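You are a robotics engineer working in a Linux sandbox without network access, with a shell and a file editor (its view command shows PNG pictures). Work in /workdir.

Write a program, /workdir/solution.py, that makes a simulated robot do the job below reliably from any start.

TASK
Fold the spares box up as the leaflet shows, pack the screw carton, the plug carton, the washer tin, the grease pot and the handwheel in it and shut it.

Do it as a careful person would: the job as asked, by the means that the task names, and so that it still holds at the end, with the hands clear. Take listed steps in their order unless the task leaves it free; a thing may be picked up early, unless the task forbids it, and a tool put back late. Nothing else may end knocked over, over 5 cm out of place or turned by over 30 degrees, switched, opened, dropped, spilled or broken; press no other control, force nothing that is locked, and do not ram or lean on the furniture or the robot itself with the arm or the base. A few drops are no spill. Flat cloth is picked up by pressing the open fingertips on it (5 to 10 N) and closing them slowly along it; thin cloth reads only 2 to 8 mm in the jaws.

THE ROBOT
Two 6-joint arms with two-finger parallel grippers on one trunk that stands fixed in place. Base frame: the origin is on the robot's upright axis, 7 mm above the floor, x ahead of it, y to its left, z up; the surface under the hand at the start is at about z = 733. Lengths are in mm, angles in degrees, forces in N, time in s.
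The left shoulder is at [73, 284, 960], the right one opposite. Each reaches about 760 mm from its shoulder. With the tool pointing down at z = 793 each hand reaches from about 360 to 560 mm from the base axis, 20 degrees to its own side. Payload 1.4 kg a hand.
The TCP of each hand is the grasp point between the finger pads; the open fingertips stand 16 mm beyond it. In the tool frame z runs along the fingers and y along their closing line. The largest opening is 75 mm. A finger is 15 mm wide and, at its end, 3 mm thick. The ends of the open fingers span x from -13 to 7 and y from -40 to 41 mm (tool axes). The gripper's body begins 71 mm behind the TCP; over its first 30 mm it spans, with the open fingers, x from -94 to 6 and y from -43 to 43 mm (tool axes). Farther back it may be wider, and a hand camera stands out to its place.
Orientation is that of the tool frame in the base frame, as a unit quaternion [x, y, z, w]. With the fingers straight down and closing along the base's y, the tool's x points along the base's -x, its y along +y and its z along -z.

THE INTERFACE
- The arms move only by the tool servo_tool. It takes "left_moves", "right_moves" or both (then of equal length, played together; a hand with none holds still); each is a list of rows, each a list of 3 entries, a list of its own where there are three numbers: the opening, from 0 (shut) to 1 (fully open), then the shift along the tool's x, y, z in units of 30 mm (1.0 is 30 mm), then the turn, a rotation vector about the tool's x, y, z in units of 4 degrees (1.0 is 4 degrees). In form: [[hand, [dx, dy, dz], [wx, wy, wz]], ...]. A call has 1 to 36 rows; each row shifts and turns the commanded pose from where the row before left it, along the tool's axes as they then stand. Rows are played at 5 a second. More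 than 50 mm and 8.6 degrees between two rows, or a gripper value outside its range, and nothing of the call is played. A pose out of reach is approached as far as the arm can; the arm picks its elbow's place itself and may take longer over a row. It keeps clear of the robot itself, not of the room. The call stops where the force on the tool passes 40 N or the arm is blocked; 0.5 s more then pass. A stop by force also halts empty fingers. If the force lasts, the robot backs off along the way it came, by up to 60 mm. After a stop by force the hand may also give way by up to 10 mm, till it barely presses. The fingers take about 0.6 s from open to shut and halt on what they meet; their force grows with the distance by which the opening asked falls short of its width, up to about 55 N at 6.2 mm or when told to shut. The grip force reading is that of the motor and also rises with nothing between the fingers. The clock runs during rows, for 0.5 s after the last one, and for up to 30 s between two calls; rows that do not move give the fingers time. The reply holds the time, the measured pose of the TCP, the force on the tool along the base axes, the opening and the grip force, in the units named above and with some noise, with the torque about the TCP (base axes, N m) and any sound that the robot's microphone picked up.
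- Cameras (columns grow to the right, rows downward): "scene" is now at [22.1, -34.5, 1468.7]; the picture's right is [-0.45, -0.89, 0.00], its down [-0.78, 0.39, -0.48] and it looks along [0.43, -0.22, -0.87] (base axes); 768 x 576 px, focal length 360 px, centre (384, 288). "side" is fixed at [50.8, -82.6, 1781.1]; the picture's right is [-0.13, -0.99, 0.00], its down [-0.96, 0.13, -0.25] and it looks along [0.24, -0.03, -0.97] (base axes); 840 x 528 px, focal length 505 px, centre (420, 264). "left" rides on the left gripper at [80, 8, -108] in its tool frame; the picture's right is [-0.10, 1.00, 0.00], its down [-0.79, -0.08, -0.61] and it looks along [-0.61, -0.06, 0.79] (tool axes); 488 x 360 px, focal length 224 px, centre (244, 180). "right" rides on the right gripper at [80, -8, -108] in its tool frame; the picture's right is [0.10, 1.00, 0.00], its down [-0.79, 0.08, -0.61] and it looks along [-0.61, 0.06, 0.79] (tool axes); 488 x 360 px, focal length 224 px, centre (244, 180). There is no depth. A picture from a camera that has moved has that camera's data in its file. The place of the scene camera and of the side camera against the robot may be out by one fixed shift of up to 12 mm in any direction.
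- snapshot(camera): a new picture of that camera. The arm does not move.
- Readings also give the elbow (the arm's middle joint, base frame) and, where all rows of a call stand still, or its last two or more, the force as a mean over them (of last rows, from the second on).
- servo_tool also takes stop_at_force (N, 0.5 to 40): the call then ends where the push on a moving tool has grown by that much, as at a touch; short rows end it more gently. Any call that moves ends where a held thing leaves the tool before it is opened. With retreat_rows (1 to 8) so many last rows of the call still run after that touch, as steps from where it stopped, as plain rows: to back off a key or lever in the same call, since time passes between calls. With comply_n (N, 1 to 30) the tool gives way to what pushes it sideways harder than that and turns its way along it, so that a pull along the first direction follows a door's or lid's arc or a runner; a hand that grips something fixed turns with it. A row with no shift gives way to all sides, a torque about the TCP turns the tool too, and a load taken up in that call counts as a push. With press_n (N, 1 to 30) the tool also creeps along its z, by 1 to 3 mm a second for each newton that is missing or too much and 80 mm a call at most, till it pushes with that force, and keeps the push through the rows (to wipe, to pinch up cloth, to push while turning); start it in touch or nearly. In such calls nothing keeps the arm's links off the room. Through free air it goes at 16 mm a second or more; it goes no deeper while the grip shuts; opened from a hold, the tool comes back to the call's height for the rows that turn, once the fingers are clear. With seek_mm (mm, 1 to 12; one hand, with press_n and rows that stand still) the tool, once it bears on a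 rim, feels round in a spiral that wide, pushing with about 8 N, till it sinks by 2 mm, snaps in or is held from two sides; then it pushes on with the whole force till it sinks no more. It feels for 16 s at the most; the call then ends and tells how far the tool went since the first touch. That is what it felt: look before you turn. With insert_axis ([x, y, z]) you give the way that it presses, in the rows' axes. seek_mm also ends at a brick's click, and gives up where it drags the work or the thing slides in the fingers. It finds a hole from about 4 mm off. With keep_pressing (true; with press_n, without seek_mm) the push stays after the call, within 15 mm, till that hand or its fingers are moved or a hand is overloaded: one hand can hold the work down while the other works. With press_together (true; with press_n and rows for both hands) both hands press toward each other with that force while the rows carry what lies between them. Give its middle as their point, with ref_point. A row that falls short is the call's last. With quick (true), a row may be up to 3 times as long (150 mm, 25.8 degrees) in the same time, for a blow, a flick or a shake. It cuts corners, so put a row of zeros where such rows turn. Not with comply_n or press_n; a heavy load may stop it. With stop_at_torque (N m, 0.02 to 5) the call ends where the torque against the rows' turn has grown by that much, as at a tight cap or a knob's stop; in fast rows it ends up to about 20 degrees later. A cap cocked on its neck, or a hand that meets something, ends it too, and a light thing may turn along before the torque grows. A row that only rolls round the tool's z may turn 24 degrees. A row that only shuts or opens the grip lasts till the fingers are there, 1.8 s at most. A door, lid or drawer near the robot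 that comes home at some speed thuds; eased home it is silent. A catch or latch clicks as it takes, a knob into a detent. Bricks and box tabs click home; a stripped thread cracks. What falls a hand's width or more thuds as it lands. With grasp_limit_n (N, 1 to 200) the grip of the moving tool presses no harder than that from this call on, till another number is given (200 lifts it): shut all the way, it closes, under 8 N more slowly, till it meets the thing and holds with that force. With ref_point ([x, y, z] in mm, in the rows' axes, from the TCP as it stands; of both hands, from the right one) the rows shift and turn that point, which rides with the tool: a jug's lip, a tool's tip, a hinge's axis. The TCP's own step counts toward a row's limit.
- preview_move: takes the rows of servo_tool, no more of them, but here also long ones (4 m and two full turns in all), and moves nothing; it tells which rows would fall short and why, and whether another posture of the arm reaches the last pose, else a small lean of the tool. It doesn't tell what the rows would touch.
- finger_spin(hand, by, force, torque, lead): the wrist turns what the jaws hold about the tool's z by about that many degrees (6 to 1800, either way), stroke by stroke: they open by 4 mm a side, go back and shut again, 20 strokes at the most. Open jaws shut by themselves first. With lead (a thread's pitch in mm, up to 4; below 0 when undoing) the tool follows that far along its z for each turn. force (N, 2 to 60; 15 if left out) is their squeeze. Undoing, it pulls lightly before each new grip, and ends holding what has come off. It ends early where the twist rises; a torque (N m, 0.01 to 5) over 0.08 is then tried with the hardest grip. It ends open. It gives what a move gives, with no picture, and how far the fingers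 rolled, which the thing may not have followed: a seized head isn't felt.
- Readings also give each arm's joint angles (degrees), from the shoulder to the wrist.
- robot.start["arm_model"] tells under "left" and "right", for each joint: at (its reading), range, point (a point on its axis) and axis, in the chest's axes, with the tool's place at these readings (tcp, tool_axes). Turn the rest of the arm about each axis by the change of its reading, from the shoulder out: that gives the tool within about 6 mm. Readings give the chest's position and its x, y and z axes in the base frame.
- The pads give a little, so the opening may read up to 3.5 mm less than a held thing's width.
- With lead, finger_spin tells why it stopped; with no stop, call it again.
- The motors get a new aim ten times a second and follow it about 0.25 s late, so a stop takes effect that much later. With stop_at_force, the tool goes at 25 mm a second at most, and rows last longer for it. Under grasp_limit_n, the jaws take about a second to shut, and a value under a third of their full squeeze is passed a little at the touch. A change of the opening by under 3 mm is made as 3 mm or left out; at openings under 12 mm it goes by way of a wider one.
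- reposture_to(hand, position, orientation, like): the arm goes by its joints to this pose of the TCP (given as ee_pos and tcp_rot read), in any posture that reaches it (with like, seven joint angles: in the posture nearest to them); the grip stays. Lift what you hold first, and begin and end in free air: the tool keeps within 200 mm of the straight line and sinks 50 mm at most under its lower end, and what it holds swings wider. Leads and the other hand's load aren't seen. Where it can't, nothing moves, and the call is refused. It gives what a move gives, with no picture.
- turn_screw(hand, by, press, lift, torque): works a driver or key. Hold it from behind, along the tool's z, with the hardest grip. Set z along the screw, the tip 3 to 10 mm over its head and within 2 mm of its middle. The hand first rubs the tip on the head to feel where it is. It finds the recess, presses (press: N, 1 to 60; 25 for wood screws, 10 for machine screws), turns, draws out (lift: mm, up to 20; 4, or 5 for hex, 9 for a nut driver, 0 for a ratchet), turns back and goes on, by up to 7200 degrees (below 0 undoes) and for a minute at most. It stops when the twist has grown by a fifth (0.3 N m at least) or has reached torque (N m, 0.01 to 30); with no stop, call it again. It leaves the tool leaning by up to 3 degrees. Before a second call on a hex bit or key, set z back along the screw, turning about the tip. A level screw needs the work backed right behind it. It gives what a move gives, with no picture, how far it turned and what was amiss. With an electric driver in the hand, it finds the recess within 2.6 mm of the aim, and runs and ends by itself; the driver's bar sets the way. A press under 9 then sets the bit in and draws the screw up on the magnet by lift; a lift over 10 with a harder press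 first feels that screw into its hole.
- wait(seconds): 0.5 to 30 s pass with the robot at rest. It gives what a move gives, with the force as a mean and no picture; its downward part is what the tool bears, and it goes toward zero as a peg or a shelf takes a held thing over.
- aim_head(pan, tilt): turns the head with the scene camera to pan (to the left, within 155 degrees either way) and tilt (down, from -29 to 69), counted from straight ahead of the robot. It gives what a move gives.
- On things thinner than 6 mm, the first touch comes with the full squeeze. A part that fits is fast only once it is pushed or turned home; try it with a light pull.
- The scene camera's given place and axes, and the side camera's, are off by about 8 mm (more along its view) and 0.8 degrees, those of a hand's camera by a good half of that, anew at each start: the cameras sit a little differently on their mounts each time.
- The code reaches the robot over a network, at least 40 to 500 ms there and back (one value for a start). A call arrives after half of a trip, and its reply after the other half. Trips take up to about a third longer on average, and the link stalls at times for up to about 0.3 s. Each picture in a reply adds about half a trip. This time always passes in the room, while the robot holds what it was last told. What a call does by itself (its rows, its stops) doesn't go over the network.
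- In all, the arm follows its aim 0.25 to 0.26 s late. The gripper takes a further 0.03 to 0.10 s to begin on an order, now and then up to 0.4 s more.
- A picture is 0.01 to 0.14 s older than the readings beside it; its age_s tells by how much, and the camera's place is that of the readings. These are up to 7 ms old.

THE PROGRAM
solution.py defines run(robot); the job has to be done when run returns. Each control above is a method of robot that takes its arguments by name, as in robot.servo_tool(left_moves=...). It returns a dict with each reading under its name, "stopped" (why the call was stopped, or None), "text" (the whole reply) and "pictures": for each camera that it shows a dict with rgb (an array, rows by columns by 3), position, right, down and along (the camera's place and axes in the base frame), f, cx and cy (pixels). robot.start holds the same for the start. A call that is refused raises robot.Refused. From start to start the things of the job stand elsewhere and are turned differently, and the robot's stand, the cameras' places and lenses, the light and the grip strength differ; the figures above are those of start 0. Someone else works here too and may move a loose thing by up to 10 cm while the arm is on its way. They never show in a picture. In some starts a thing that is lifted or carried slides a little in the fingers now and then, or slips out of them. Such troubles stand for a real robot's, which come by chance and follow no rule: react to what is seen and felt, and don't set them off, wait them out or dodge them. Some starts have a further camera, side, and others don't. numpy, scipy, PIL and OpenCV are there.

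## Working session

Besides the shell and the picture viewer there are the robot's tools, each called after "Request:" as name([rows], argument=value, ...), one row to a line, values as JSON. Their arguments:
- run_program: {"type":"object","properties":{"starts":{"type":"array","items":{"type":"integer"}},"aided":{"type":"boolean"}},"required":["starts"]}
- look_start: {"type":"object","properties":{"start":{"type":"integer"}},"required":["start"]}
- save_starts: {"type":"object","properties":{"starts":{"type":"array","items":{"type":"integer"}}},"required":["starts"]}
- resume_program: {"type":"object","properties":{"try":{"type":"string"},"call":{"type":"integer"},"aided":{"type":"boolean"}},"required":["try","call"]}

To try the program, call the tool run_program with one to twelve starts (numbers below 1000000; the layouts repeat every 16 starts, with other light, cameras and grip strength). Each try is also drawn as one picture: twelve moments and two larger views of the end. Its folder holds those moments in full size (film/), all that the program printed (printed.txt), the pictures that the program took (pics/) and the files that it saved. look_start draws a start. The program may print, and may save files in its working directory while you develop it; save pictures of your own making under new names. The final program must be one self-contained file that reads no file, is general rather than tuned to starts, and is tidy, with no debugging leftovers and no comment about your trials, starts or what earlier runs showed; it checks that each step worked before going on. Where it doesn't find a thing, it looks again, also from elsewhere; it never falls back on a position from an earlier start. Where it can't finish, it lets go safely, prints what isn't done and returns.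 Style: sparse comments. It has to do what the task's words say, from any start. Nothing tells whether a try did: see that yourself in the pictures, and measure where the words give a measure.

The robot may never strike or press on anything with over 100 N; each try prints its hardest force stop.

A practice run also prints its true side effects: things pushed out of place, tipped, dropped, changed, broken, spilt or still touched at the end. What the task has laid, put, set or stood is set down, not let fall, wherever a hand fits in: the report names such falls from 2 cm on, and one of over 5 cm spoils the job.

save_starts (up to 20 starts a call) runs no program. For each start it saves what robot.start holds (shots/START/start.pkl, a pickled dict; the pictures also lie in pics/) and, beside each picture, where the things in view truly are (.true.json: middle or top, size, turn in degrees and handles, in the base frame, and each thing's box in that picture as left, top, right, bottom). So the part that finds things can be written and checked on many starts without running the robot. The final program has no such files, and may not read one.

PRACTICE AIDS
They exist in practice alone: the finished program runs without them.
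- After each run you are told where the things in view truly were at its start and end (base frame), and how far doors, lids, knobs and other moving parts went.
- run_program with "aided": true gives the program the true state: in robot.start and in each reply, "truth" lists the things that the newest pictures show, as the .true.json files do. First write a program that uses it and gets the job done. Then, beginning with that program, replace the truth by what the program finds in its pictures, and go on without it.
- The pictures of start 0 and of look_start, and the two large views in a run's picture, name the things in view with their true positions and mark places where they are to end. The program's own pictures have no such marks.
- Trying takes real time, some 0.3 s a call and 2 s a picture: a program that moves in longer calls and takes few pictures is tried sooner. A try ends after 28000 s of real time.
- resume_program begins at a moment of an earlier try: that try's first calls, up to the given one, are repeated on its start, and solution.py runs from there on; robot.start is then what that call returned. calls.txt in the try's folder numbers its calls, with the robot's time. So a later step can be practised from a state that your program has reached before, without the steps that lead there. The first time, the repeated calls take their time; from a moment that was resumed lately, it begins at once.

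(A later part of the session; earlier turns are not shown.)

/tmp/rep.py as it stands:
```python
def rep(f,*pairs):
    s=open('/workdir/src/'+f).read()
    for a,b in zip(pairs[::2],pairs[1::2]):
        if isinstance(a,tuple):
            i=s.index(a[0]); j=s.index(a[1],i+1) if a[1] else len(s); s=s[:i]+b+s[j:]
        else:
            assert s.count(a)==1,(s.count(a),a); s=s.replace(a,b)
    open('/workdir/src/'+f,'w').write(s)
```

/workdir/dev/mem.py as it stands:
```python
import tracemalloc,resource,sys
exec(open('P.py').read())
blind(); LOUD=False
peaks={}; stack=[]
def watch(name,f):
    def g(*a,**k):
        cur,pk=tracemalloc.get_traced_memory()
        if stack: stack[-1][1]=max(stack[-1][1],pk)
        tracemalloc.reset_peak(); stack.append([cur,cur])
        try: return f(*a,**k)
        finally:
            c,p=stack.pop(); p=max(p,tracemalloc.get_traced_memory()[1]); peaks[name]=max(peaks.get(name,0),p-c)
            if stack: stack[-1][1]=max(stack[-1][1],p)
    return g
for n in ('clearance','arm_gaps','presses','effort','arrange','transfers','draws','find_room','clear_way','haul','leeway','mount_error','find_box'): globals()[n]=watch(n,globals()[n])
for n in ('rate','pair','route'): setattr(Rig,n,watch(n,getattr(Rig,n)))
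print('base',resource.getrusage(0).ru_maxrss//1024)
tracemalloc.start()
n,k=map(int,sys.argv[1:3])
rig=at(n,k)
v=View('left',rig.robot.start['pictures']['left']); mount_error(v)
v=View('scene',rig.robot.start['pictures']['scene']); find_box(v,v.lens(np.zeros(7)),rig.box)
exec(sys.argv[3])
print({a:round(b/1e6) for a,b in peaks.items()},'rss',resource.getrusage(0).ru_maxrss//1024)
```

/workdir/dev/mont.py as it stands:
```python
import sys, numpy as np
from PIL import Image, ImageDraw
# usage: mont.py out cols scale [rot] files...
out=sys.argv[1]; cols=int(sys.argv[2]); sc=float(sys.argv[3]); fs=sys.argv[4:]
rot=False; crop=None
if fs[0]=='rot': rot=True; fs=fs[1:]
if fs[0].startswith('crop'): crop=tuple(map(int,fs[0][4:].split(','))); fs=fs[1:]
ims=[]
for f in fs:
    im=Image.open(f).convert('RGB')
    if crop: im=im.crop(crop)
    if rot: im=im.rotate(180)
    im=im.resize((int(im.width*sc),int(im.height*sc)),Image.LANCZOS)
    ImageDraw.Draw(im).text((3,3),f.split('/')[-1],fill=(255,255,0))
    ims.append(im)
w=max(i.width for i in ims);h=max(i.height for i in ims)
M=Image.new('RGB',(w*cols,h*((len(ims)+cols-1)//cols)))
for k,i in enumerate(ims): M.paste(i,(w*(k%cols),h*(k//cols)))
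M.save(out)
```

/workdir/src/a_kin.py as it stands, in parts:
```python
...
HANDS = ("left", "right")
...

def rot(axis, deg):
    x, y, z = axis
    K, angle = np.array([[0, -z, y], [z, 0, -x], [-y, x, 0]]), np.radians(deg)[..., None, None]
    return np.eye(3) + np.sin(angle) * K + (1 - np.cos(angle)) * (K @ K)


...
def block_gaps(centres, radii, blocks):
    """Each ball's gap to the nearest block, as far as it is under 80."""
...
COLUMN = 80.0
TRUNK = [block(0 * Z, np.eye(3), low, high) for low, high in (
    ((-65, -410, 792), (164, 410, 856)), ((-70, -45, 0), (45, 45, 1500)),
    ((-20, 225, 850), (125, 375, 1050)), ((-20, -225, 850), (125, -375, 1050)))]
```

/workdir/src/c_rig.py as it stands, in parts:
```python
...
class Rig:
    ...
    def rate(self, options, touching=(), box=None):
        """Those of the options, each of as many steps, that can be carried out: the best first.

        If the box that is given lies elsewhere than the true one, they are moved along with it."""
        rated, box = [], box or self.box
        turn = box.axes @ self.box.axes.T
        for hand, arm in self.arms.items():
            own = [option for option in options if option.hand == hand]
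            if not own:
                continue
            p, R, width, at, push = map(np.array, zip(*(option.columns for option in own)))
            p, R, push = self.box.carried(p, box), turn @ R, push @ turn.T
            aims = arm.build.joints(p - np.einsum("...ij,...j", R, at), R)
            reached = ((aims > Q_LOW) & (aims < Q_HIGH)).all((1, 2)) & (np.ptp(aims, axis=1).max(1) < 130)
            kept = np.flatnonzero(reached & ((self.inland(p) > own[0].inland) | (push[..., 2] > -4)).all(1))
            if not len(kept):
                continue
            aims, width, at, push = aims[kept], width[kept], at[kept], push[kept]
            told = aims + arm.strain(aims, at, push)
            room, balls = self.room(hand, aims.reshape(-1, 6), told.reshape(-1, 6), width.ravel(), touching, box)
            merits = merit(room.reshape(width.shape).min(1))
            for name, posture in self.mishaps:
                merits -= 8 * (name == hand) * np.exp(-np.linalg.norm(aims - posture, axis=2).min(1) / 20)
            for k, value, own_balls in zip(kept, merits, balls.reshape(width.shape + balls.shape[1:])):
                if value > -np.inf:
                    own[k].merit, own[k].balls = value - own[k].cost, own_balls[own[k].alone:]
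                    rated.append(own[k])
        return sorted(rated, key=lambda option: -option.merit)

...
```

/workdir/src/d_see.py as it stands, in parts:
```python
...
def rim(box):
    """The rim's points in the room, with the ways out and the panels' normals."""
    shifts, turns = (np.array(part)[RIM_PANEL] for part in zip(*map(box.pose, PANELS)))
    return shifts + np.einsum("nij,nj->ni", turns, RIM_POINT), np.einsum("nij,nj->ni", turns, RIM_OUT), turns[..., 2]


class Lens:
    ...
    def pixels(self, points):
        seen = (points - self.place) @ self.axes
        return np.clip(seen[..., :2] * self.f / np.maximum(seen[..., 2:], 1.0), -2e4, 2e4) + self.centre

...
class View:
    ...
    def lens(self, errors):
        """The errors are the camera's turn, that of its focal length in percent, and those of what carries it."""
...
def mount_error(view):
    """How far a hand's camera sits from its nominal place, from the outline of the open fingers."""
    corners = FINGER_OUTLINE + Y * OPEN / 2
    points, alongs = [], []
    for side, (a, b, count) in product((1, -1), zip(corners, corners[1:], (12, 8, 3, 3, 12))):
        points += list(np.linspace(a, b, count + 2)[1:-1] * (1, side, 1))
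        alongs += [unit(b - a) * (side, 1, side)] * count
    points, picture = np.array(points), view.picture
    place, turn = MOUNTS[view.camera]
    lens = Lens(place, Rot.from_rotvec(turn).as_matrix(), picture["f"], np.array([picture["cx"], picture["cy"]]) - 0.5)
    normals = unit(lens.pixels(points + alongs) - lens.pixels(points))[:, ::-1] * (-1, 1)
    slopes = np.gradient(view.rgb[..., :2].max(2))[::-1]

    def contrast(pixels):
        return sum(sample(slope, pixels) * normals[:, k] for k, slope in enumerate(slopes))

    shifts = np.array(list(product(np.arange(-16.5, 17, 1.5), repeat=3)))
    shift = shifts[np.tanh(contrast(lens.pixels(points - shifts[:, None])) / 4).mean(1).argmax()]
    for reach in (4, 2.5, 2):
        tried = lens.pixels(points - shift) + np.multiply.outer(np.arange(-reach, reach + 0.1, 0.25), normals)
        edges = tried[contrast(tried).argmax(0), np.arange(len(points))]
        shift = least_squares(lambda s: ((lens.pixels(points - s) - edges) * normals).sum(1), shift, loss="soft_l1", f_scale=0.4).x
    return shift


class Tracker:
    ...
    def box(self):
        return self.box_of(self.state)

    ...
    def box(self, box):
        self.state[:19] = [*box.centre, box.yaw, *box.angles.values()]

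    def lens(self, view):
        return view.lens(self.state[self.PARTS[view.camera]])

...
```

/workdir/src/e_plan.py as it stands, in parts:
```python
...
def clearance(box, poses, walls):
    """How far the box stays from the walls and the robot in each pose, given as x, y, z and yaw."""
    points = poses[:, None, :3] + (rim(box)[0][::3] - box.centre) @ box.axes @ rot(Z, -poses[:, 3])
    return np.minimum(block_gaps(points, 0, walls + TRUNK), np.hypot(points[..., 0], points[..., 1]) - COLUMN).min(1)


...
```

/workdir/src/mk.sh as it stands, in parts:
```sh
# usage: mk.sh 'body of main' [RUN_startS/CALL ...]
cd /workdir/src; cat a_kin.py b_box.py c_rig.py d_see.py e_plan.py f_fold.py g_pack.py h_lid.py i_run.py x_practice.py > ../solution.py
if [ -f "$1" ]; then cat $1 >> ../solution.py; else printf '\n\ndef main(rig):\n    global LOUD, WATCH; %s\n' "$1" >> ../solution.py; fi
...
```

```bash
cd /workdir/dev; export OMP_NUM_THREADS=1 OPENBLAS_NUM_THREADS=1; (time python3 mem.py 6 9 'places(rig,(),110); fold(rig,turn_up,58,"lid flap")' ) 2>&1 | tail -6 | cut -c1-600 & (python3 mem.py 6 6 'fold(rig,lock_front,165,"wall top","inner wall"); pack_all(rig)' 2>&1 | tail -1 | cut -c1-600); wait; sed -n 290,318p ../src/d_see.py
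```

```text
{'find_room': 25, 'arm_gaps': 6, 'route': 5, 'mount_error': 83, 'find_box': 9, 'presses': 6, 'rate': 112, 'pair': 11, 'arrange': 133, 'clearance': 133, 'leeway': 1, 'effort': 2, 'clear_way': 0, 'haul': 3, 'transfers': 9, 'draws': 126} rss 314
base 97
{'find_room': 25, 'arm_gaps': 19, 'route': 5, 'mount_error': 83, 'find_box': 9, 'clearance': 265, 'presses': 6, 'rate': 36, 'effort': 0, 'pair': 25, 'clear_way': 0, 'haul': 2, 'arrange': 413} rss 572

real	0m48.353s
user	0m47.413s
sys	0m0.568s
    plan = TopView(view, lens, np.array([400, 0, box.centre[2]]), 1300, 4)
    card, other = plan.of(view.card), plan.of(view.kind < 0)
    found = []
    for yaw in range(-180, 180, 3):
        outlines = (lens.pixels(box.moved(box.centre, yaw).outline(name)) for name in PANELS)
        shape = plan.stencil([lens.on_level(pixels, box.centre[2]) - box.centre for pixels in outlines], 440)
        border = cv2.dilate(shape, np.ones((9, 9))) - shape
        found.append((*plan.best(slid(card, shape - 2 * border) - 3 * slid(other, shape)), yaw))
    return [box.moved(centre, yaw) for _, centre, yaw in sorted(found, key=lambda each: -each[0])[:6]]


def find_room(view, lens, z):
    """The bench, and the walls and the leaflet that stand at it, as blocks."""
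    plan = TopView(view, lens, np.array([300, 0, z]), 1600, 3)
    green = cv2.morphologyEx(np.uint8(plan.of(view.green & (view.rgb[..., 1] > 35)) > 0.5), cv2.MORPH_OPEN, np.ones((5, 5)))
    border = plan.points[green > cv2.erode(green, np.ones((3, 3)))]

    def bounds(yaw):
        points = border @ rot(Z, yaw)
        low, high = np.percentile(points, (1.5, 98.5), axis=0)
        return (np.minimum(np.abs(points - low), np.abs(points - high))[:, :2] < 4).sum(), low, high

    yaw = max(np.arange(-20, 70, 0.5), key=lambda yaw: bounds(yaw)[0])
    axes, (_, low, high) = rot(Z, yaw), bounds(yaw)
    strip = np.stack(np.broadcast_arrays(high[0] - np.arange(100.0, 145)[:, None], np.arange(low[1], high[1]), z), -1)
    bare, pale, card = (sample(np.float32(mask), lens.pixels(strip @ axes.T)) for mask in (view.green, view.pale, view.card))
    paper = np.convolve((pale + card - 3 * bare)[:9].mean(0), np.ones(420), "valid")
    edge = np.argmax(paper - np.arange(len(paper)) / 5)
    foot = strip[0, edge] - X * np.clip(pale[:, edge + 20:edge + 70].sum(0).mean(), 15, 35)
```

```bash
cd /workdir/dev; python3 - <<'E'
from rep import rep
rep('e_plan.py','''    points = poses[:, None, :3] + (rim(box)[0][::3] - box.centre) @ box.axes @ rot(Z, -poses[:, 3])
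    return np.minimum(block_gaps(points, 0, walls + TRUNK), np.hypot(points[..., 0], points[..., 1]) - COLUMN).min(1)
''','''    local, gaps = (rim(box)[0][::3] - box.centre) @ box.axes, []
    for some in batches(poses):
        points = some[:, None, :3] + local @ rot(Z, -some[:, 3])
        gaps.extend(np.minimum(block_gaps(points, 0, walls + TRUNK), np.hypot(points[..., 0], points[..., 1]) - COLUMN).min(1))
    return np.array(gaps)
''')
rep('a_kin.py','''def rot(axis, deg):''','''def batches(items, size=300):
    return [items[k:k + size] for k in range(0, len(items), size)]


def rot(axis, deg):''')
rep('c_rig.py','''        for hand, arm in self.arms.items():
            own = [option for option in options if option.hand == hand]
            if not own:
                continue
            p, R, width''','''        for hand, own in ((hand, own) for hand in HANDS for own in batches([option for option in options if option.hand == hand])):
            arm = self.arms[hand]
            p, R, width''','own_balls[own[k].alone:]','own_balls[own[k].alone:].copy()')
rep('d_see.py','''    shift = shifts[np.tanh(contrast(lens.pixels(points - shifts[:, None])) / 4).mean(1).argmax()]
''','''    shift = shifts[np.hstack([np.tanh(contrast(lens.pixels(points - some[:, None])) / 4).mean(1) for some in batches(shifts)]).argmax()]
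''')
E
export OMP_NUM_THREADS=1 OPENBLAS_NUM_THREADS=1; (time python3 mem.py 6 9 'places(rig,(),110); fold(rig,turn_up,58,"lid flap")' ) 2>&1 | tail -6 | cut -c1-600 & (python3 mem.py 6 6 'fold(rig,lock_front,165,"wall top","inner wall"); pack_all(rig)' 2>&1 | tail -1 | cut -c1-600); wait; cd /workdir/runs; ls 161_start84/film; python3 - <<'E'
import cv2,numpy as np
ims=[]
for s in (80,81,82,83,84,85,87,88,89,91,92):
    import glob
    f=sorted(glob.glob(f'/workdir/runs/161_start{s}/pics/*_scene.png'),key=lambda f:int(f.split('/')[-1].split('_')[0]))[-1]
    im=cv2.imread(f)[130:400,240:600]; im=np.ascontiguousarray(im); cv2.putText(im,str(s),(4,18),0,0.6,(0,255,255),2); ims.append(im)
ims.append(ims[0]*0)
cv2.imwrite('/workdir/v/a.png',np.vstack([np.hstack(ims[i:i+4]) for i in (0,4,8)]))
E
```

```text
{'find_room': 25, 'arm_gaps': 6, 'route': 5, 'mount_error': 4, 'find_box': 9, 'presses': 6, 'rate': 40, 'pair': 11, 'arrange': 25, 'clearance': 13, 'leeway': 1, 'effort': 2, 'clear_way': 0, 'haul': 3, 'transfers': 6, 'draws': 53} rss 203
base 98
{'find_room': 25, 'arm_gaps': 19, 'route': 5, 'mount_error': 4, 'find_box': 9, 'clearance': 13, 'presses': 6, 'rate': 16, 'effort': 0, 'pair': 25, 'clear_way': 0, 'haul': 2, 'arrange': 53} rss 203

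real	0m52.359s
user	0m51.843s
sys	0m0.336s
00_0s.png
01_568s.png
02_1035s.png
03_1342s.png
04_1619s.png
05_1798s.png
06_1992s.png
07_2106s.png
08_2219s.png
09_2256s.png
10_2355s.png
11_2497s.png
```

View /workdir/v/a.png

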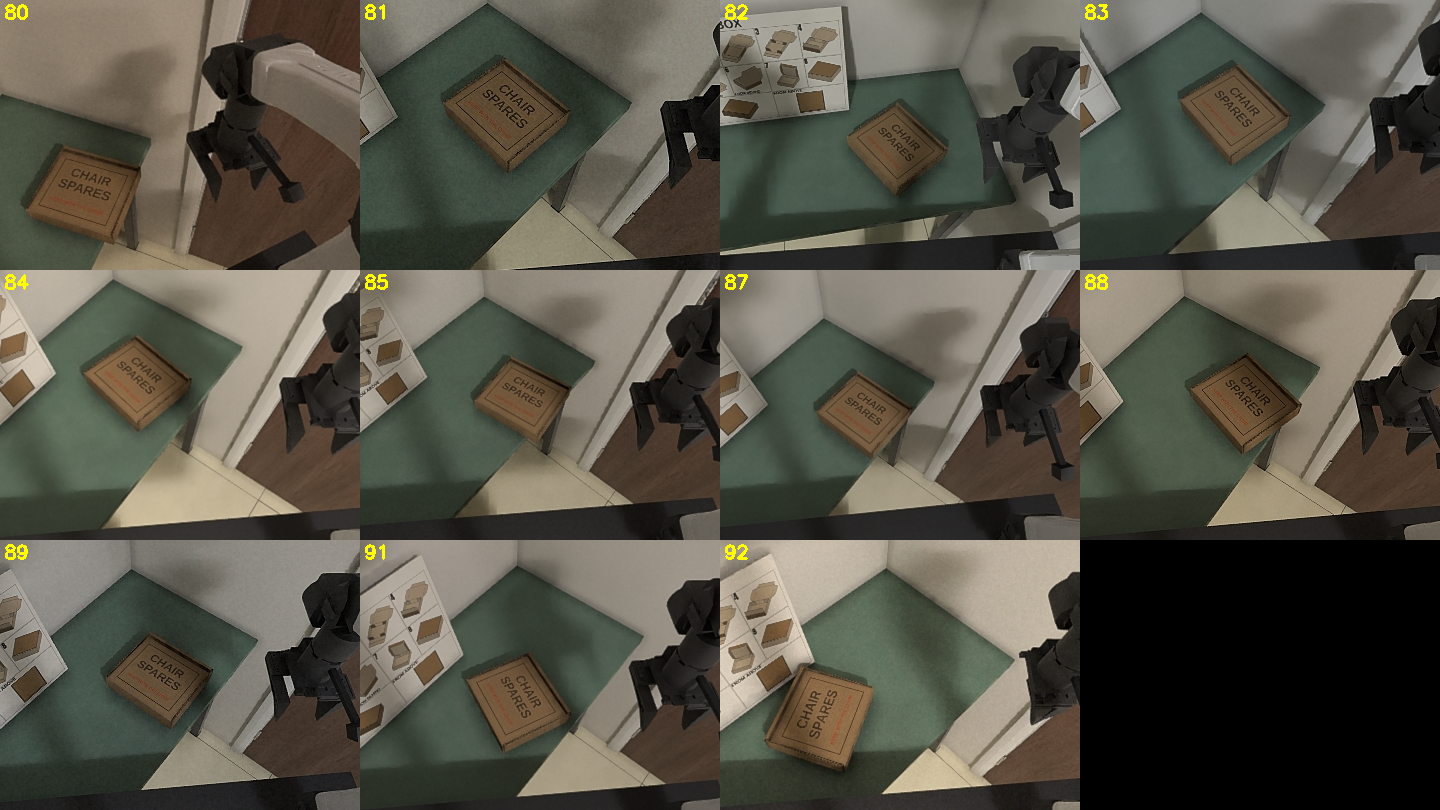

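```bash
cd /workdir/runs; for s in 81 89; do echo == $s; grep -n -v -E "s (servo_tool|wait|snapshot|aim_head)$" 161_start$s/calls.txt | cut -c1-200 | head; done; cat /workdir/dev/pic.py; cat /workdir/src/f_fold.py | sed -n 1,215p
```

```text
== 81
659:659 1456.4 s reposture_to
1054:1054 2357.8 s reposture_to
1116:1116 2521.9 s reposture_to
== 89
119:119 250.7 s reposture_to
123:123 258.9 s reposture_to
613:613 1271.6 s reposture_to
672:672 1402.8 s reposture_to
1079:1079 2284.4 s reposture_to
# usage: pic.py RUN_startS FROM TO  -> picture files of the snapshots between these calls
import sys,glob
r='/workdir/runs/'+sys.argv[1]
calls=[int(l.split()[0]) for l in open(r+'/calls.txt') if 'snapshot' in l]
pics=sorted(glob.glob(r+'/pics/*.png'),key=lambda f:int(f.split('/')[-1].split('_')[0]))
pics=pics[len(pics)-len(calls):] if len(pics)>=len(calls) else pics; calls=calls[len(calls)-len(pics):]
print(*[p for c,p in zip(calls,pics) if int(sys.argv[2])<=c<=int(sys.argv[3])])


# ---------------------------------------------------------------- folding

FINGER_END = np.array([(x, y, 0) for x in (6, -7) for y in (2.7, 0)])
FINGER_TAPER = np.array([(x, y, -1) for x in (0.01, -0.66) for y in (0.19, 0)])
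FRONT_SPOTS = list(product((-55, -25, 0, 25, 55), (0, 50)))
ON_CORNER = (-30, -20, -9, 9, 20, 30)
LOCKED = {"front wall": 90, "wall top": 80, "inner wall": 100}

# The panels that are turned up from the bench: their span, the force that this takes, the angle to rest at,
# and where to work on them and to hold the card down.
UPTURNS = {
    "right side": (49, 6.5, 90, (-50, 0, 50), list(product((-60, 0), (-50, 0, 50)))),
    "left side": (49, 6.5, 90, (-50, 0, 50), list(product((60, 0), (-50, 0, 50)))),
    "right lid wing": (41.5, 7.1, 94, (47, 15, -20), list(product((-50, 0), (208, 243, 275)))),
    "left lid wing": (41.5, 7.1, 94, (-47, -15, 20), list(product((50, 0), (208, 243, 275)))),
    "lid flap": (42, 7.9, 68, (-55, -25, 0, 25, 55), list(product((-55, -25, 0, 25, 55), (245, 280)))),
}


def sprung(angle):
    """Where a crease comes to rest that has been bent this far."""
    return max(0.63 * (angle - 14), 0)


def curl(box):
    """How far the front wall's upper half is bent over."""
    return box.angles["wall top"] + box.angles["inner wall"]


def bend(rig, hand, hinge, steps, most, inward=0.0, back=False):
    """Takes a finger round a crease, pushing harder while it lags, and perhaps back. Returns how far the card was bent."""
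    arm, more, peak, done = rig.arms[hand], np.zeros(3), 0.0, []
    for step in steps:
        angle = hinge.polar(step.p)[0]
        axes, slack = hinge.axes @ rot(Y, -angle), 7 * (inward > 0 or angle < 65)
        for _ in range(5):
            done.append(step.but(push=step.push + axes @ (more - X * inward * max(more[2], 0))))
            rig.move(hand, done[-1:])
            off = (step.p - arm.reached(done[-1])) @ axes
            if abs(off[0]) > 19 or off[2] < -20:
                log('slip', round(peak), off)
                raise Failed("the finger slipped off the card")
            peak = max(peak, hinge.polar(arm.reached(done[-1]))[0])
            log_step(rig, hand, done[-1], off @ rig.box.axes.T)
            off[0] -= np.clip(off[0], 0, slack)
            more = np.clip(more + (0.07, 0.1 * bool(inward), 0.25) * off, (-1.5, -3, -most), (2.5, 3, most))
            if off[2] < (2 if step is steps[-1] else 5):
                break
    log(f'peak{peak:.0f},{more[2]:.0f}N')
    steps = [step for step in done[::-1] if back and hinge.polar(step.p)[0] > sprung(peak)]
    rig.move(hand, [step.but(push=share * step.push, speed=60, hold=0) for step, share in zip(steps, np.linspace(0.6, 0, len(steps)))])
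    return peak


def lift_steps(hinge, span, force, end):
    """The outer finger gets under a panel's edge and lifts it.

    Leaning on the edge with one corner, it rocks over onto the other, which takes the edge up by friction
    just far enough for that other corner to be turned in under it."""
    def edge(angle, lean=0.0, lift=0.0, pitch=14, yaw=9, speed=5 + span / 5, **more):
        rocked = copy(hinge)
        rocked.pitch = sign * pitch
        step = rocked.step(hinge.point(angle, span), -8, 55, push=lift * Z - lean * hinge.out(0), speed=speed, **more)
        return step.but(R=rot(Z, -sign * yaw) @ step.R, at=step.at * (np.sign(pitch), 1, 1))

    sign, full = np.sign(hinge.pitch), force + 5.5
    beside = edge(0, 0, 0, -8, -9, 30).shifted(9 * hinge.out(0))
    first = [beside.shifted(60 * Z), beside, beside.but(push=-5 * Z, hold=1), edge(0, full, -3, -8, -9, 30, hold=2),
             edge(0, full, -1.5, yaw=-9, hold=1), edge(0, full, -1, hold=1)]
    return first, [edge(angle, full * np.interp(angle, (18, 36), (1, 0.45)), force * np.interp(angle, (0, 14, 24, 38), (0, 0.55, 0.35, 0.1)))
                   for angle in np.arange(6, end + 1, 6)]


def sweep_steps(hinge, span, force, start, end):
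    """The outer finger comes down beside a raised panel and takes it on round its crease."""
    depth = min(span * np.sin(np.radians(start)), 15.0)
    edge = hinge.step(hinge.point(start, span), -8, 55, depth=depth, speed=30)
    beside = edge.shifted(9 * hinge.out(0))
    first, steps = [beside.shifted((depth + 25) * Z), beside, edge, edge.but(push=-force / 2 * np.cos(np.radians(start)) * hinge.out(0))], []
    for angle in np.linspace(start, end, 2 + int((end - start) / 13))[1:]:
        roll, width = np.interp(angle, (start, start + 60), (-8, 4)), np.interp(angle, (40, 90), (55, 32))
        push = hinge.out(angle + 90) - max(np.cos(np.radians(angle)), 0.2) * hinge.out(angle)
        push *= force * (angle + 16 - max(start, sprung(angle))) / 95
        if angle < 90 + roll:
            steps.append(hinge.step(hinge.point(angle, span), roll, width, depth=depth, push=push, speed=35))
        else:
            steps.append(hinge.step(hinge.point(angle, span - depth), roll, width, push=push * span / (span - depth), speed=35))
    return first, steps


def upturn_ways(name, box):
    span, force, goal, alongs, spots = UPTURNS[name]

    def key_steps(way):
        hinge = Hinge(box, name, way)
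        first, lift = lift_steps(hinge, span, force, 24)
        *sweep, last = sweep_steps(hinge, span, force, 25, 14 + goal / 0.63)[1][::-3][::-1]
        return [first[0], *first[2:], lift[-1], *sweep, last.but(push=2 * last.push)]

    return [each_way(key_steps, alongs, ON_CORNER)], presses(box, spots, 19, 1.2 * force * Hinge(box, name).out(0))


def turn_up(rig, name):
    """Lifts a panel off the bench, and bends it so far over that it springs back to its angle."""
    span, force, goal = UPTURNS[name][:3]
    beyond = 14 + goal / 0.63
    with working(rig, partial(upturn_ways, name), [{name: 60}, {name: 90}]) as (hand, way):
        for _ in range(5):
            hinge, start = Hinge(rig.box, name, way), rig.box.angles[name]
            first, steps = sweep_steps(hinge, span, force, start, beyond) if start >= 12 else lift_steps(hinge, span, force, 48)
            rig.move(hand, first)
            rest = max(start, sprung(bend(rig, hand, hinge, steps, force * (2.2 if start >= 12 else 0.6), back=True)))
            beside = hinge.step(hinge.point(rest, span) + 12 * hinge.out(0), -8, 55)
            rig.move(hand, [beside, beside.shifted(40 * Z)])
            rig.box = rig.box.folded({name: rest})
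            if start >= 12:
                rig.eyes.gauge(shapes(name))
            short = goal - rig.box.angles[name]
            if short < 2.5 or start >= 12 and beyond > 174:
                break
            beyond = min(beyond + short * (start >= 12), 176)


def ear_steps(box, name, way, count=15, end=160):
    """The inner finger takes an ear round while the outer one stays behind the side, which it sets upright in the end."""
    side, (roll, flip, pitch) = PANELS[name][0], way
    hinge, wall, start = Hinge(box.folded({side: 88}), name), Hinge(box, side, (0, flip, pitch)), box.angles[name]
    inward, steps = -wall.out(0), []
    for angle in np.linspace(start, end, count):
        R, onward = wall.step(hinge.origin, np.interp(angle, (40, 120), (roll, 0)), 0).R, hinge.out(angle + 90)
        mirror, depth = np.array([1, np.sign(R[:, 1] @ inward), 1]), np.interp(angle, (-30, 0, 40, 110), (24, 36, 35, 20))
        corners = (FINGER_END + np.multiply.outer((0, depth / -R[2, 2]), FINGER_TAPER)).reshape(-1, 3) * mirror @ R.T * (1, 1, 0)
        ahead = corners @ onward
        jut = np.average(corners, 0, np.exp(ahead / 3))
        jut += onward * (ahead.max() - jut @ onward)
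        p = hinge.point(angle, np.interp(angle, (20, 160), (49, 36))) + (22 - depth) * Z
        width = max((p - jut - hinge.origin) @ inward + np.interp(angle, (100, end), (12, 2)), 13)
        steps.append(Step(p, R, width, TIP + mirror * Y * width / 2 + jut @ R, onward * np.interp(angle, (start, 100, end), (0, 1, 0)), 40))
    beside = steps[0].shifted(-hinge.out(start + 90) * (10 + 0.8 * max(87 - box.angles[side], 0)))
    upright = wall.step(hinge.origin - 20 * hinge.out(0) + 5 * Z, 0, 72, push=3 * inward, speed=30, hold=2)
    clear = upright.shifted(-8 * inward, push=0 * Z, hold=0)
    return [beside.shifted(55 * Z), beside, *steps, upright, clear, clear.shifted(45 * Z)]


def turn_in(rig, name):
    def ways(box):
        options = each_way(lambda way: ear_steps(box, name, way, 4), (-15, -5))
        for option in options:
            overhang = (FINGER_TAPER @ option.steps[2].R.T @ Hinge(box, name).out(180)).max()
            option.cost += 5 + option.way[0] / 3 + 20 * max(overhang, 0)
        return (options, (name, PANELS[name][0])), presses(box, list(product((-55, 55), ys)), 16)

    ys = (-55, 55, 116) if curl(rig.box) > 30 else (-165, -55, 55, 116)
    with working(rig, ways) as (hand, way):
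        steps = ear_steps(rig.box, name, way)
        rig.move(hand, steps[:3], 20)
        bend(rig, hand, Hinge(rig.box.folded({PANELS[name][0]: 88}), name), steps[3:-3], 4, 0.7)
        # Pinched flat, it springs back to square; a wall would jam under an ear that stands out.
        rig.move(hand, [steps[-4].but(width=0, hold=5), *steps[-3:]])
        rig.box = rig.box.folded({name: 89, PANELS[name][0]: 90})


def set_upright(rig, name, angle=90):
    """Friction in a well bent crease keeps a panel at the angle to which the fingers turn it."""
    def steps(way):
        a, b = pinch(rig.box, name, way), pinch(rig.box, name, way, angle)
        return [a.shifted(60 * Z, width=32), a.but(width=32), a.but(hold=5), b.but(push=-2 * Z, hold=2), b.but(width=32, hold=3),
                b.shifted(-60 * b.R[:, 2], width=32)]

    work, _ = arrange(rig, lambda box: [(each_way(steps, (-50, 0, 50)), [name])])
    approach(rig, work.hand, work.steps)
    rig.move(work.hand, steps(work.way), 15)
    rig.box = rig.box.folded({name: 90})


def raise_front(rig, name):
    """Lifts the front wall by its far edge, takes its upper half between the fingers and bends it over against the lower one."""
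    def held(way, wall, top, force=0.0):
        push = force * Hinge(rig.box, "front wall").out(wall + 90)
        return pinch(rig.box.folded({"front wall": wall, name: top}), name, way, radius=-1).but(push=push)

    def strokes(way):
        hinge, wall, top = Hinge(rig.box, "front wall", way), rig.box.angles["front wall"], curl(rig.box)
        start, span, wall = wall + top / 2, 100.5 * np.cos(np.radians(top / 2)), max(wall, 78 - top)
        first, lift = lift_steps(hinge, span, 2.6, 60) if start < 7 else sweep_steps(hinge, span, 2.8, start, max(start, 60 - top / 2))
        upper, shut = Hinge(rig.box.folded({"front wall": wall}), name, way), held(way, wall, top, 2.5)
        down = [upper.step(upper.point(top, radius), top - 90, width, push=shut.push - upper.out(top), speed=35)
                for radius, width in ((40, 55), (20, 40), (0, 22))]
        over = [held(way, *row) for row in np.linspace((wall, top, -5), (3, 107, -6), 6)[1:]]
        free = held(way, 30, 57).but(width=36, hold=3)
        back = [held(way, 0, 110, -10).but(hold=2), held(way, 30, 70, 2), held(way, 55, 55, 3), held(way, 30, 57), free]
        return first, lift + down[:2], [down[2], shut.but(hold=5), *over, *back, free.shifted(75 * Z, hold=0, speed=60)]

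    def key_steps(way):
        first, lift, rest = strokes(way)
        return first + lift[-2:] + rest[1::3] + rest[-4::3]

    with working(rig, lambda box: ([each_way(key_steps, (-20, 0, 20), ON_CORNER)], presses(box, FRONT_SPOTS, 19))) as (hand, way):
        first, lift, rest = strokes(way)
        rig.move(hand, first)
        bend(rig, hand, Hinge(rig.box, "front wall"), lift, 4)
        rig.move(hand, rest, 15)
        rig.box = rig.box.folded({"front wall": 20, name: 54, "inner wall": 2})


def roll_step(box, way, wall, top, radius, backed=True):
    """The inner finger on the inner wall, and perhaps the outer one behind the front wall."""
    first, roll = min(top * 0.9, 96), max(np.interp(top, (80, 120, 160), (-28, -8, 14)), -wall / 3)
    hinge, inner = Hinge(box, "front wall", way), Hinge(box.folded({"front wall": wall, "wall top": first}), "inner wall", way)
    p = inner.point(top - first, radius) + np.interp(wall + top, (170, 190), (2.7, 0)) * hinge.out(0)
    gap = (hinge.origin - p) @ hinge.out(0) + np.interp(top, (120, 160), (1.5, 8))
    push = np.interp(wall + top, (120, 180, 230, 250), (0, 5, 5, 3)) * -Z - np.interp(wall, (40, 90), (2, 4)) * hinge.out(0)
    return hinge.step(p, roll, gap / np.cos(np.radians(roll)) if backed else 45, -1, push=push, speed=35)
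```

```bash
cd /workdir/runs; sed -n 88,125p 161_start89/calls.txt | awk '{printf "%s:%s:%s ", $1,$2,substr($4,1,3)}'; echo; sed -n 636,662p 161_start81/calls.txt | awk '{printf "%s:%s:%s ", $1,$2,substr($4,1,3)}'; echo; cd ../dev; python3 mont.py /workdir/v/a.png 3 0.8 $(python3 pic.py 161_start81 640 665) ; python3 pic.py 161_start81 640 665; python3 pic.py 161_start89 60 135; cat ../src/mk.sh
```

```text
88:186.9:sna 89:194.9:ser 90:198.1:ser 91:201.4:ser 92:202.5:wai 93:202.6:sna 94:206.0:ser 95:207.1:wai 96:207.2:sna 97:208.4:wai 98:208.5:sna 99:216.5:ser 100:217.7:ser 101:220.8:ser 102:221.9:wai 103:222.0:sna 104:225.8:ser 105:226.9:wai 106:227.0:sna 107:228.2:wai 108:228.3:sna 109:232.5:ser 110:235.6:ser 111:236.8:wai 112:236.9:sna 113:238.1:wai 114:238.2:sna 115:242.5:ser 116:244.5:ser 117:246.6:ser 118:249.8:ser 119:250.7:rep 120:252.9:ser 121:255.0:ser 122:258.0:ser 123:258.9:rep 124:260.0:wai 125:260.1:sna 
636:1411.3:wai 637:1411.5:sna 638:1412.9:ser 639:1414.1:wai 640:1414.3:sna 641:1417.4:ser 642:1422.0:ser 643:1424.5:ser 644:1427.2:ser 645:1430.4:ser 646:1433.9:ser 647:1435.1:wai 648:1435.3:sna 649:1439.8:ser 650:1441.0:wai 651:1441.2:sna 652:1443.0:ser 653:1444.2:wai 654:1444.5:sna 655:1448.2:ser 656:1450.4:ser 657:1452.5:ser 658:1455.5:ser 659:1456.4:rep 660:1457.6:wai 661:1457.8:sna 662:1459.3:wai 
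/workdir/runs/161_start81/pics/675_scene.png /workdir/runs/161_start81/pics/683_right.png /workdir/runs/161_start81/pics/686_right.png /workdir/runs/161_start81/pics/689_scene.png /workdir/runs/161_start81/pics/696_scene.png /workdir/runs/161_start81/pics/698_scene.png
/workdir/runs/161_start89/pics/076_scene.png /workdir/runs/161_start89/pics/086_right.png /workdir/runs/161_start89/pics/090_right.png /workdir/runs/161_start89/pics/093_scene.png /workdir/runs/161_start89/pics/103_right.png /workdir/runs/161_start89/pics/107_scene.png /workdir/runs/161_start89/pics/109_left.png /workdir/runs/161_start89/pics/115_scene.png /workdir/runs/161_start89/pics/118_scene.png /workdir/runs/161_start89/pics/120_left.png /workdir/runs/161_start89/pics/126_scene.png /workdir/runs/161_start89/pics/129_scene.png /workdir/runs/161_start89/pics/131_left.png /workdir/runs/161_start89/pics/135_scene.png /workdir/runs/161_start89/pics/137_right.png /workdir/runs/161_start89/pics/149_scene.png /workdir/runs/161_start89/pics/152_left.png /workdir/runs/161_start89/pics/157_right.png
# usage: mk.sh 'body of main' [RUN_startS/CALL ...]
cd /workdir/src; cat a_kin.py b_box.py c_rig.py d_see.py e_plan.py f_fold.py g_pack.py h_lid.py i_run.py x_practice.py > ../solution.py
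if [ -f "$1" ]; then cat $1 >> ../solution.py; else printf '\n\ndef main(rig):\n    global LOUD, WATCH; %s\n' "$1" >> ../solution.py; fi
shift
python3 -c "
import sys,zlib,base64,glob,os
S=[]
for a in sys.argv[1:]:
    r,n=a.split('/'); f=glob.glob(f'/workdir/runs/{r}/{n}.pkl')[0]
    t=[float(l.split()[1]) for l in open(os.path.dirname(f)+'/calls.txt') if l.split()[0]==n][0]
    S.append((t,int(n),a,base64.b85encode(zlib.compress(open(f,'rb').read()))))
ts=sorted(s[0] for s in S); assert all(b-a>4 for a,b in zip(ts,ts[1:])),ts
print('STATES =',S)" "$@" >> ../solution.py
python3 -m py_compile ../solution.py; rm -rf ../__pycache__
```

View /workdir/v/a.png

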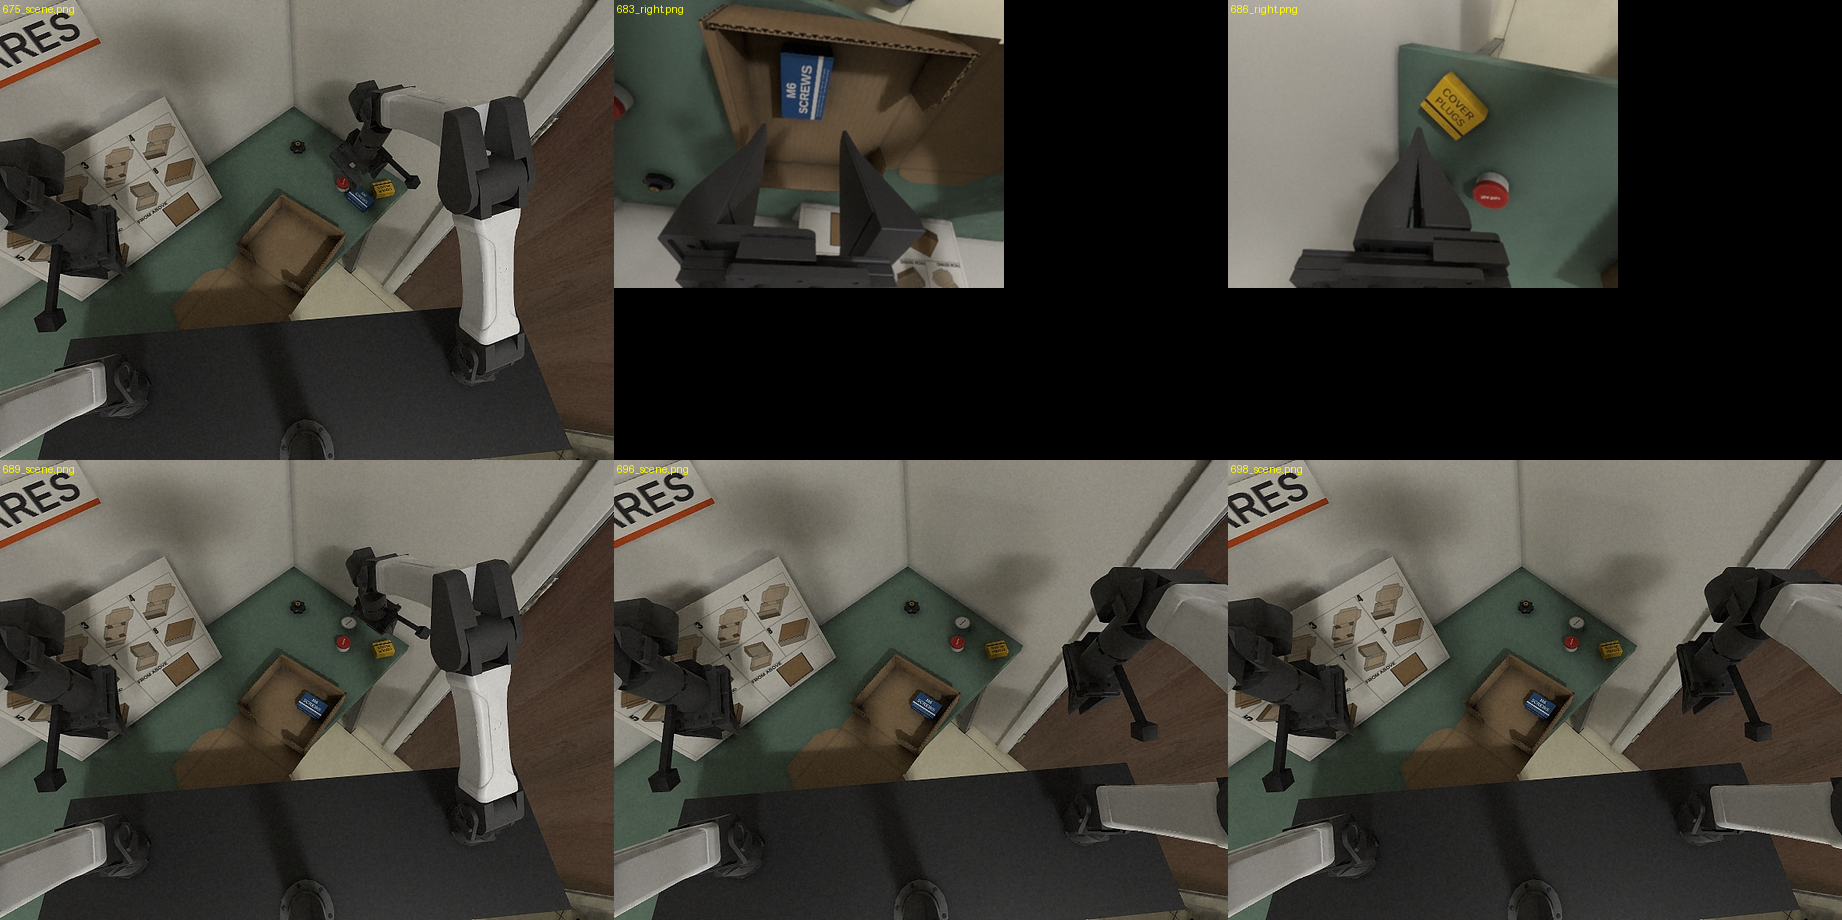

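```bash
cd /workdir/src; cat a_kin.py > ../solution.py; cat >> ../solution.py <<'E'

def run(robot):
    s = robot.start
    print(s["stopped"]); print(s["text"][:1300])
    r = robot.wait(seconds=1)
    print({k: r[k] for k in r if 'ft_force' in k})
    for c in ("scene", "left", "right"):
        robot.snapshot(camera=c)
E
```

```text
(no output)
```

Request:
resume_program(try="161_start89", call=115)

```text
start 89: the program ran to its end; ended at 245 s after 4 calls; force stops 1, the hardest at 40 N; side effects: spares is still touched; picture: runs/162_start89/film.png
truly, at the start (base frame, mm): spares box middle [314.0, 112.0, 751.0], turned 56.0 degrees; screw carton middle [476.0, -77.0, 760.0], turned -45.0 degrees; spares box inside top [313.0, 113.0, 752.0], turned 56.0 degrees; plug carton middle [588.0, 38.0, 760.0], turned 115.0 degrees; washer tin middle [436.0, -188.0, 759.0], turned -20.0 degrees; grease pot middle [583.0, -168.0, 761.0], turned 114.0 degrees; handwheel middle [724.0, -54.0, 761.0], turned -165.0 degrees; spares box left front ear middle [340.0, -58.0, 751.0], turned to -0.0 degrees (shut 90.0, open 0.0); spares box back wall middle [218.0, 178.0, 751.0], turned to -0.0 degrees (shut 90.0, open 0.0); spares box right side middle [385.0, 216.0, 751.0], turned to 0.0 degrees (shut 90.0, open 0.0); leaflet middle [423.0, 349.0, 896.0], turned -44.0 degrees; spares box front wall middle [410.0, 46.0, 751.0], turned to -0.0 degrees (shut 90.0, open 0.0); spares box right back ear middle [290.0, 281.0, 751.0], turned to 0.0 degrees (shut 90.0, open 0.0); spares box left side middle [243.0, 8.0, 751.0], turned to 0.0 degrees (shut 90.0, open 0.0); spares box left back ear middle [147.0, 73.0, 751.0], turned to 0.0 degrees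 (shut 90.0, open 0.0); spares box wall top middle [433.0, 31.0, 751.0], turned to -0.0 degrees (shut 90.0, open 0.0)
truly, at the end (base frame, mm): spares box middle [363.0, 73.0, 751.0], turned 55.0 degrees; screw carton middle [519.0, -241.0, 760.0], turned -126.0 degrees; spares box inside top [362.0, 74.0, 752.0], turned 55.0 degrees; plug carton middle [577.0, -91.0, 760.0], turned 54.0 degrees; washer tin middle [436.0, -188.0, 759.0], turned -20.0 degrees; grease pot middle [583.0, -168.0, 761.0], turned 114.0 degrees; handwheel middle [724.0, -54.0, 761.0], turned -165.0 degrees; spares box left side middle [291.0, -30.0, 751.0], turned to 0.0 degrees (shut 90.0, open 0.0); spares box left front ear middle [387.0, -98.0, 751.0], turned to 0.0 degrees (shut 90.0, open 0.0); spares box right side middle [436.0, 176.0, 751.0], turned to 0.0 degrees (shut 90.0, open 0.0); spares box front wall middle [459.0, 6.0, 751.0], turned to 0.0 degrees (shut 90.0, open 0.0); spares box right front ear middle [532.0, 108.0, 751.0], turned to 0.0 degrees (shut 90.0, open 0.0); spares box wall top middle [481.0, -10.0, 751.0], turned to -0.0 degrees (shut 90.0, open 0.0); spares box inner wall middle [504.0, -26.0, 751.0], turned to -0.0 degrees (shut 90.0, open 0.0); spares box left back ear middle [196.0, 36.0, 751.0], turned to 0.0 degrees (shut 90.0, open 0.0); spares box right back ear middle [341.0, 242.0, 751.0], turned to 0.0 degrees (shut 90.0, open 0.0)
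truly, parts that move: spares box left front ear turns from 90 (shut) to 0 (open) degrees: -0 at the start, -0 to -0 on the way, 0 at the end; spares box back wall turns from 90 (shut) to 0 (open) degrees: -0 at the start, -0 to -0 on the way, 0 at the end; spares box right side turns from 90 (shut) to 0 (open) degrees: 0 at the start, 0 to 0 on the way, 0 at the end; spares box front wall turns from 90 (shut) to 0 (open) degrees: -0 at the start, -0 to -0 on the way, 0 at the end; spares box right back ear turns from 90 (shut) to 0 (open) degrees: 0 at the start, 0 to 0 on the way, 0 at the end; spares box left side turns from 90 (shut) to 0 (open) degrees: 0 at the start, 0 to 0 on the way, 0 at the end; spares box left back ear turns from 90 (shut) to 0 (open) degrees: 0 at the start, 0 to 0 on the way, 0 at the end; spares box wall top turns from 90 (shut) to 0 (open) degrees: -0 at the start, -0 to -0 on the way, -0 at the end
stopped in row 18 (left hand): the force on the tool passed its limit at 40 N (the readings are from after the stop); the commanded pose is now the measured one
t: 242.5
left_ee_pos: [435.6, 99.0, 768.3]
left_tcp_rot: [0.008, 0.957, -0.216, 0.193]
left_ft_force: [0.0, 0.1, -0.1]
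left_ft_torque: [-0.07, -0.03, 0.0]
left_opening: 0.0
left_grasp_force: 0.0
left_joint angles: [19.9, 35.4, 0.0, 116.7, -2.4, 74.4, 23.2]
left_elbow: [222.0, 240.8, 1175.0]
right_ee_pos: [329.8, -55.8, 773.6]
right_tcp_rot: [0.389, 0.915, 0.054, 0.089]
right_ft_force: [-0.3, -0.1, 0.1]
right_ft_torque: [-0.05, 0.03, 0.01]
right_opening: 55.1
right_grasp_force: 0.0
right_joint angles: [38.0, 28.3, 0.0, 120.3, 21.1, 95.9, 83.6]
right_elbow: [174.0, -210.1, 1192.1]
left joints allow a turn about the tool's z of: [140.0, -90.0]
right joints allow a turn about the tool's z of: [30.0, -210.0]
chest position: [-0.2, -0.0, 959.9]
chest axes: [[1.0, 0.0, 0.0], [0.0, 1.0, 0.0], [0.0, 0.0, 1.0]]
head pan, tilt: [-5.0, 62.1]
stops so far: 1, the hardest at 40 N
stopped in row 18 (left hand): the force on the tool passed its limit at 40 N (the readings are from after the stop); the commanded pose is now the measured one
{'left_ft_force': [-0.5, -0.2, 0.7], 'right_ft_force': [0.2, 0.2, 0.4]}
```

```bash
cd /workdir/src; python3 final.py; mkdir -p old/r163; cp *.py old/r163/; cp ../solution.py old/r163/solution.py; diff old/r161/solution.py ../solution.py; rm -rf /workdir/__pycache__; (setsid nohup sh -c 'for i in $(seq 700); do echo $(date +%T) $(free -m | awk "/Mem/{print \$3}") $(ps -eo rss --sort=-rss | sed -n 2p); sleep 5; done' > /workdir/dev/mem.txt 2>&1 &) ; sleep 1; cat /workdir/dev/mem.txt
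```

```text
undefined set() unused set() set()
unused in shut_lid {'name'}
unused in scores {'lens', 'turn', 'top'}
2143 lines; longest 152
36a37,40
> def batches(items, size=300):
>     return [items[k:k + size] for k in range(0, len(items), size)]
> 
> 
507,510c511,512
<         for hand, arm in self.arms.items():
<             own = [option for option in options if option.hand == hand]
<             if not own:
<                 continue
---
>         for hand, own in ((hand, own) for hand in HANDS for own in batches([option for option in options if option.hand == hand])):
>             arm = self.arms[hand]
526c528
<                     own[k].merit, own[k].balls = value - own[k].cost, own_balls[own[k].alone:]
---
>                     own[k].merit, own[k].balls = value - own[k].cost, own_balls[own[k].alone:].copy()
825c827
<     shift = shifts[np.tanh(contrast(lens.pixels(points - shifts[:, None])) / 4).mean(1).argmax()]
---
>     shift = shifts[np.hstack([np.tanh(contrast(lens.pixels(points - some[:, None])) / 4).mean(1) for some in batches(shifts)]).argmax()]
1401,1402c1403,1407
<     points = poses[:, None, :3] + (rim(box)[0][::3] - box.centre) @ box.axes @ rot(Z, -poses[:, 3])
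<     return np.minimum(block_gaps(points, 0, walls + TRUNK), np.hypot(points[..., 0], points[..., 1]) - COLUMN).min(1)
---
>     local, gaps = (rim(box)[0][::3] - box.centre) @ box.axes, []
>     for some in batches(poses):
>         points = some[:, None, :3] + local @ rot(Z, -some[:, 3])
>         gaps.extend(np.minimum(block_gaps(points, 0, walls + TRUNK), np.hypot(points[..., 0], points[..., 1]) - COLUMN).min(1))
>     return np.array(gaps)
bash: line 1241: setsid: command not found
```

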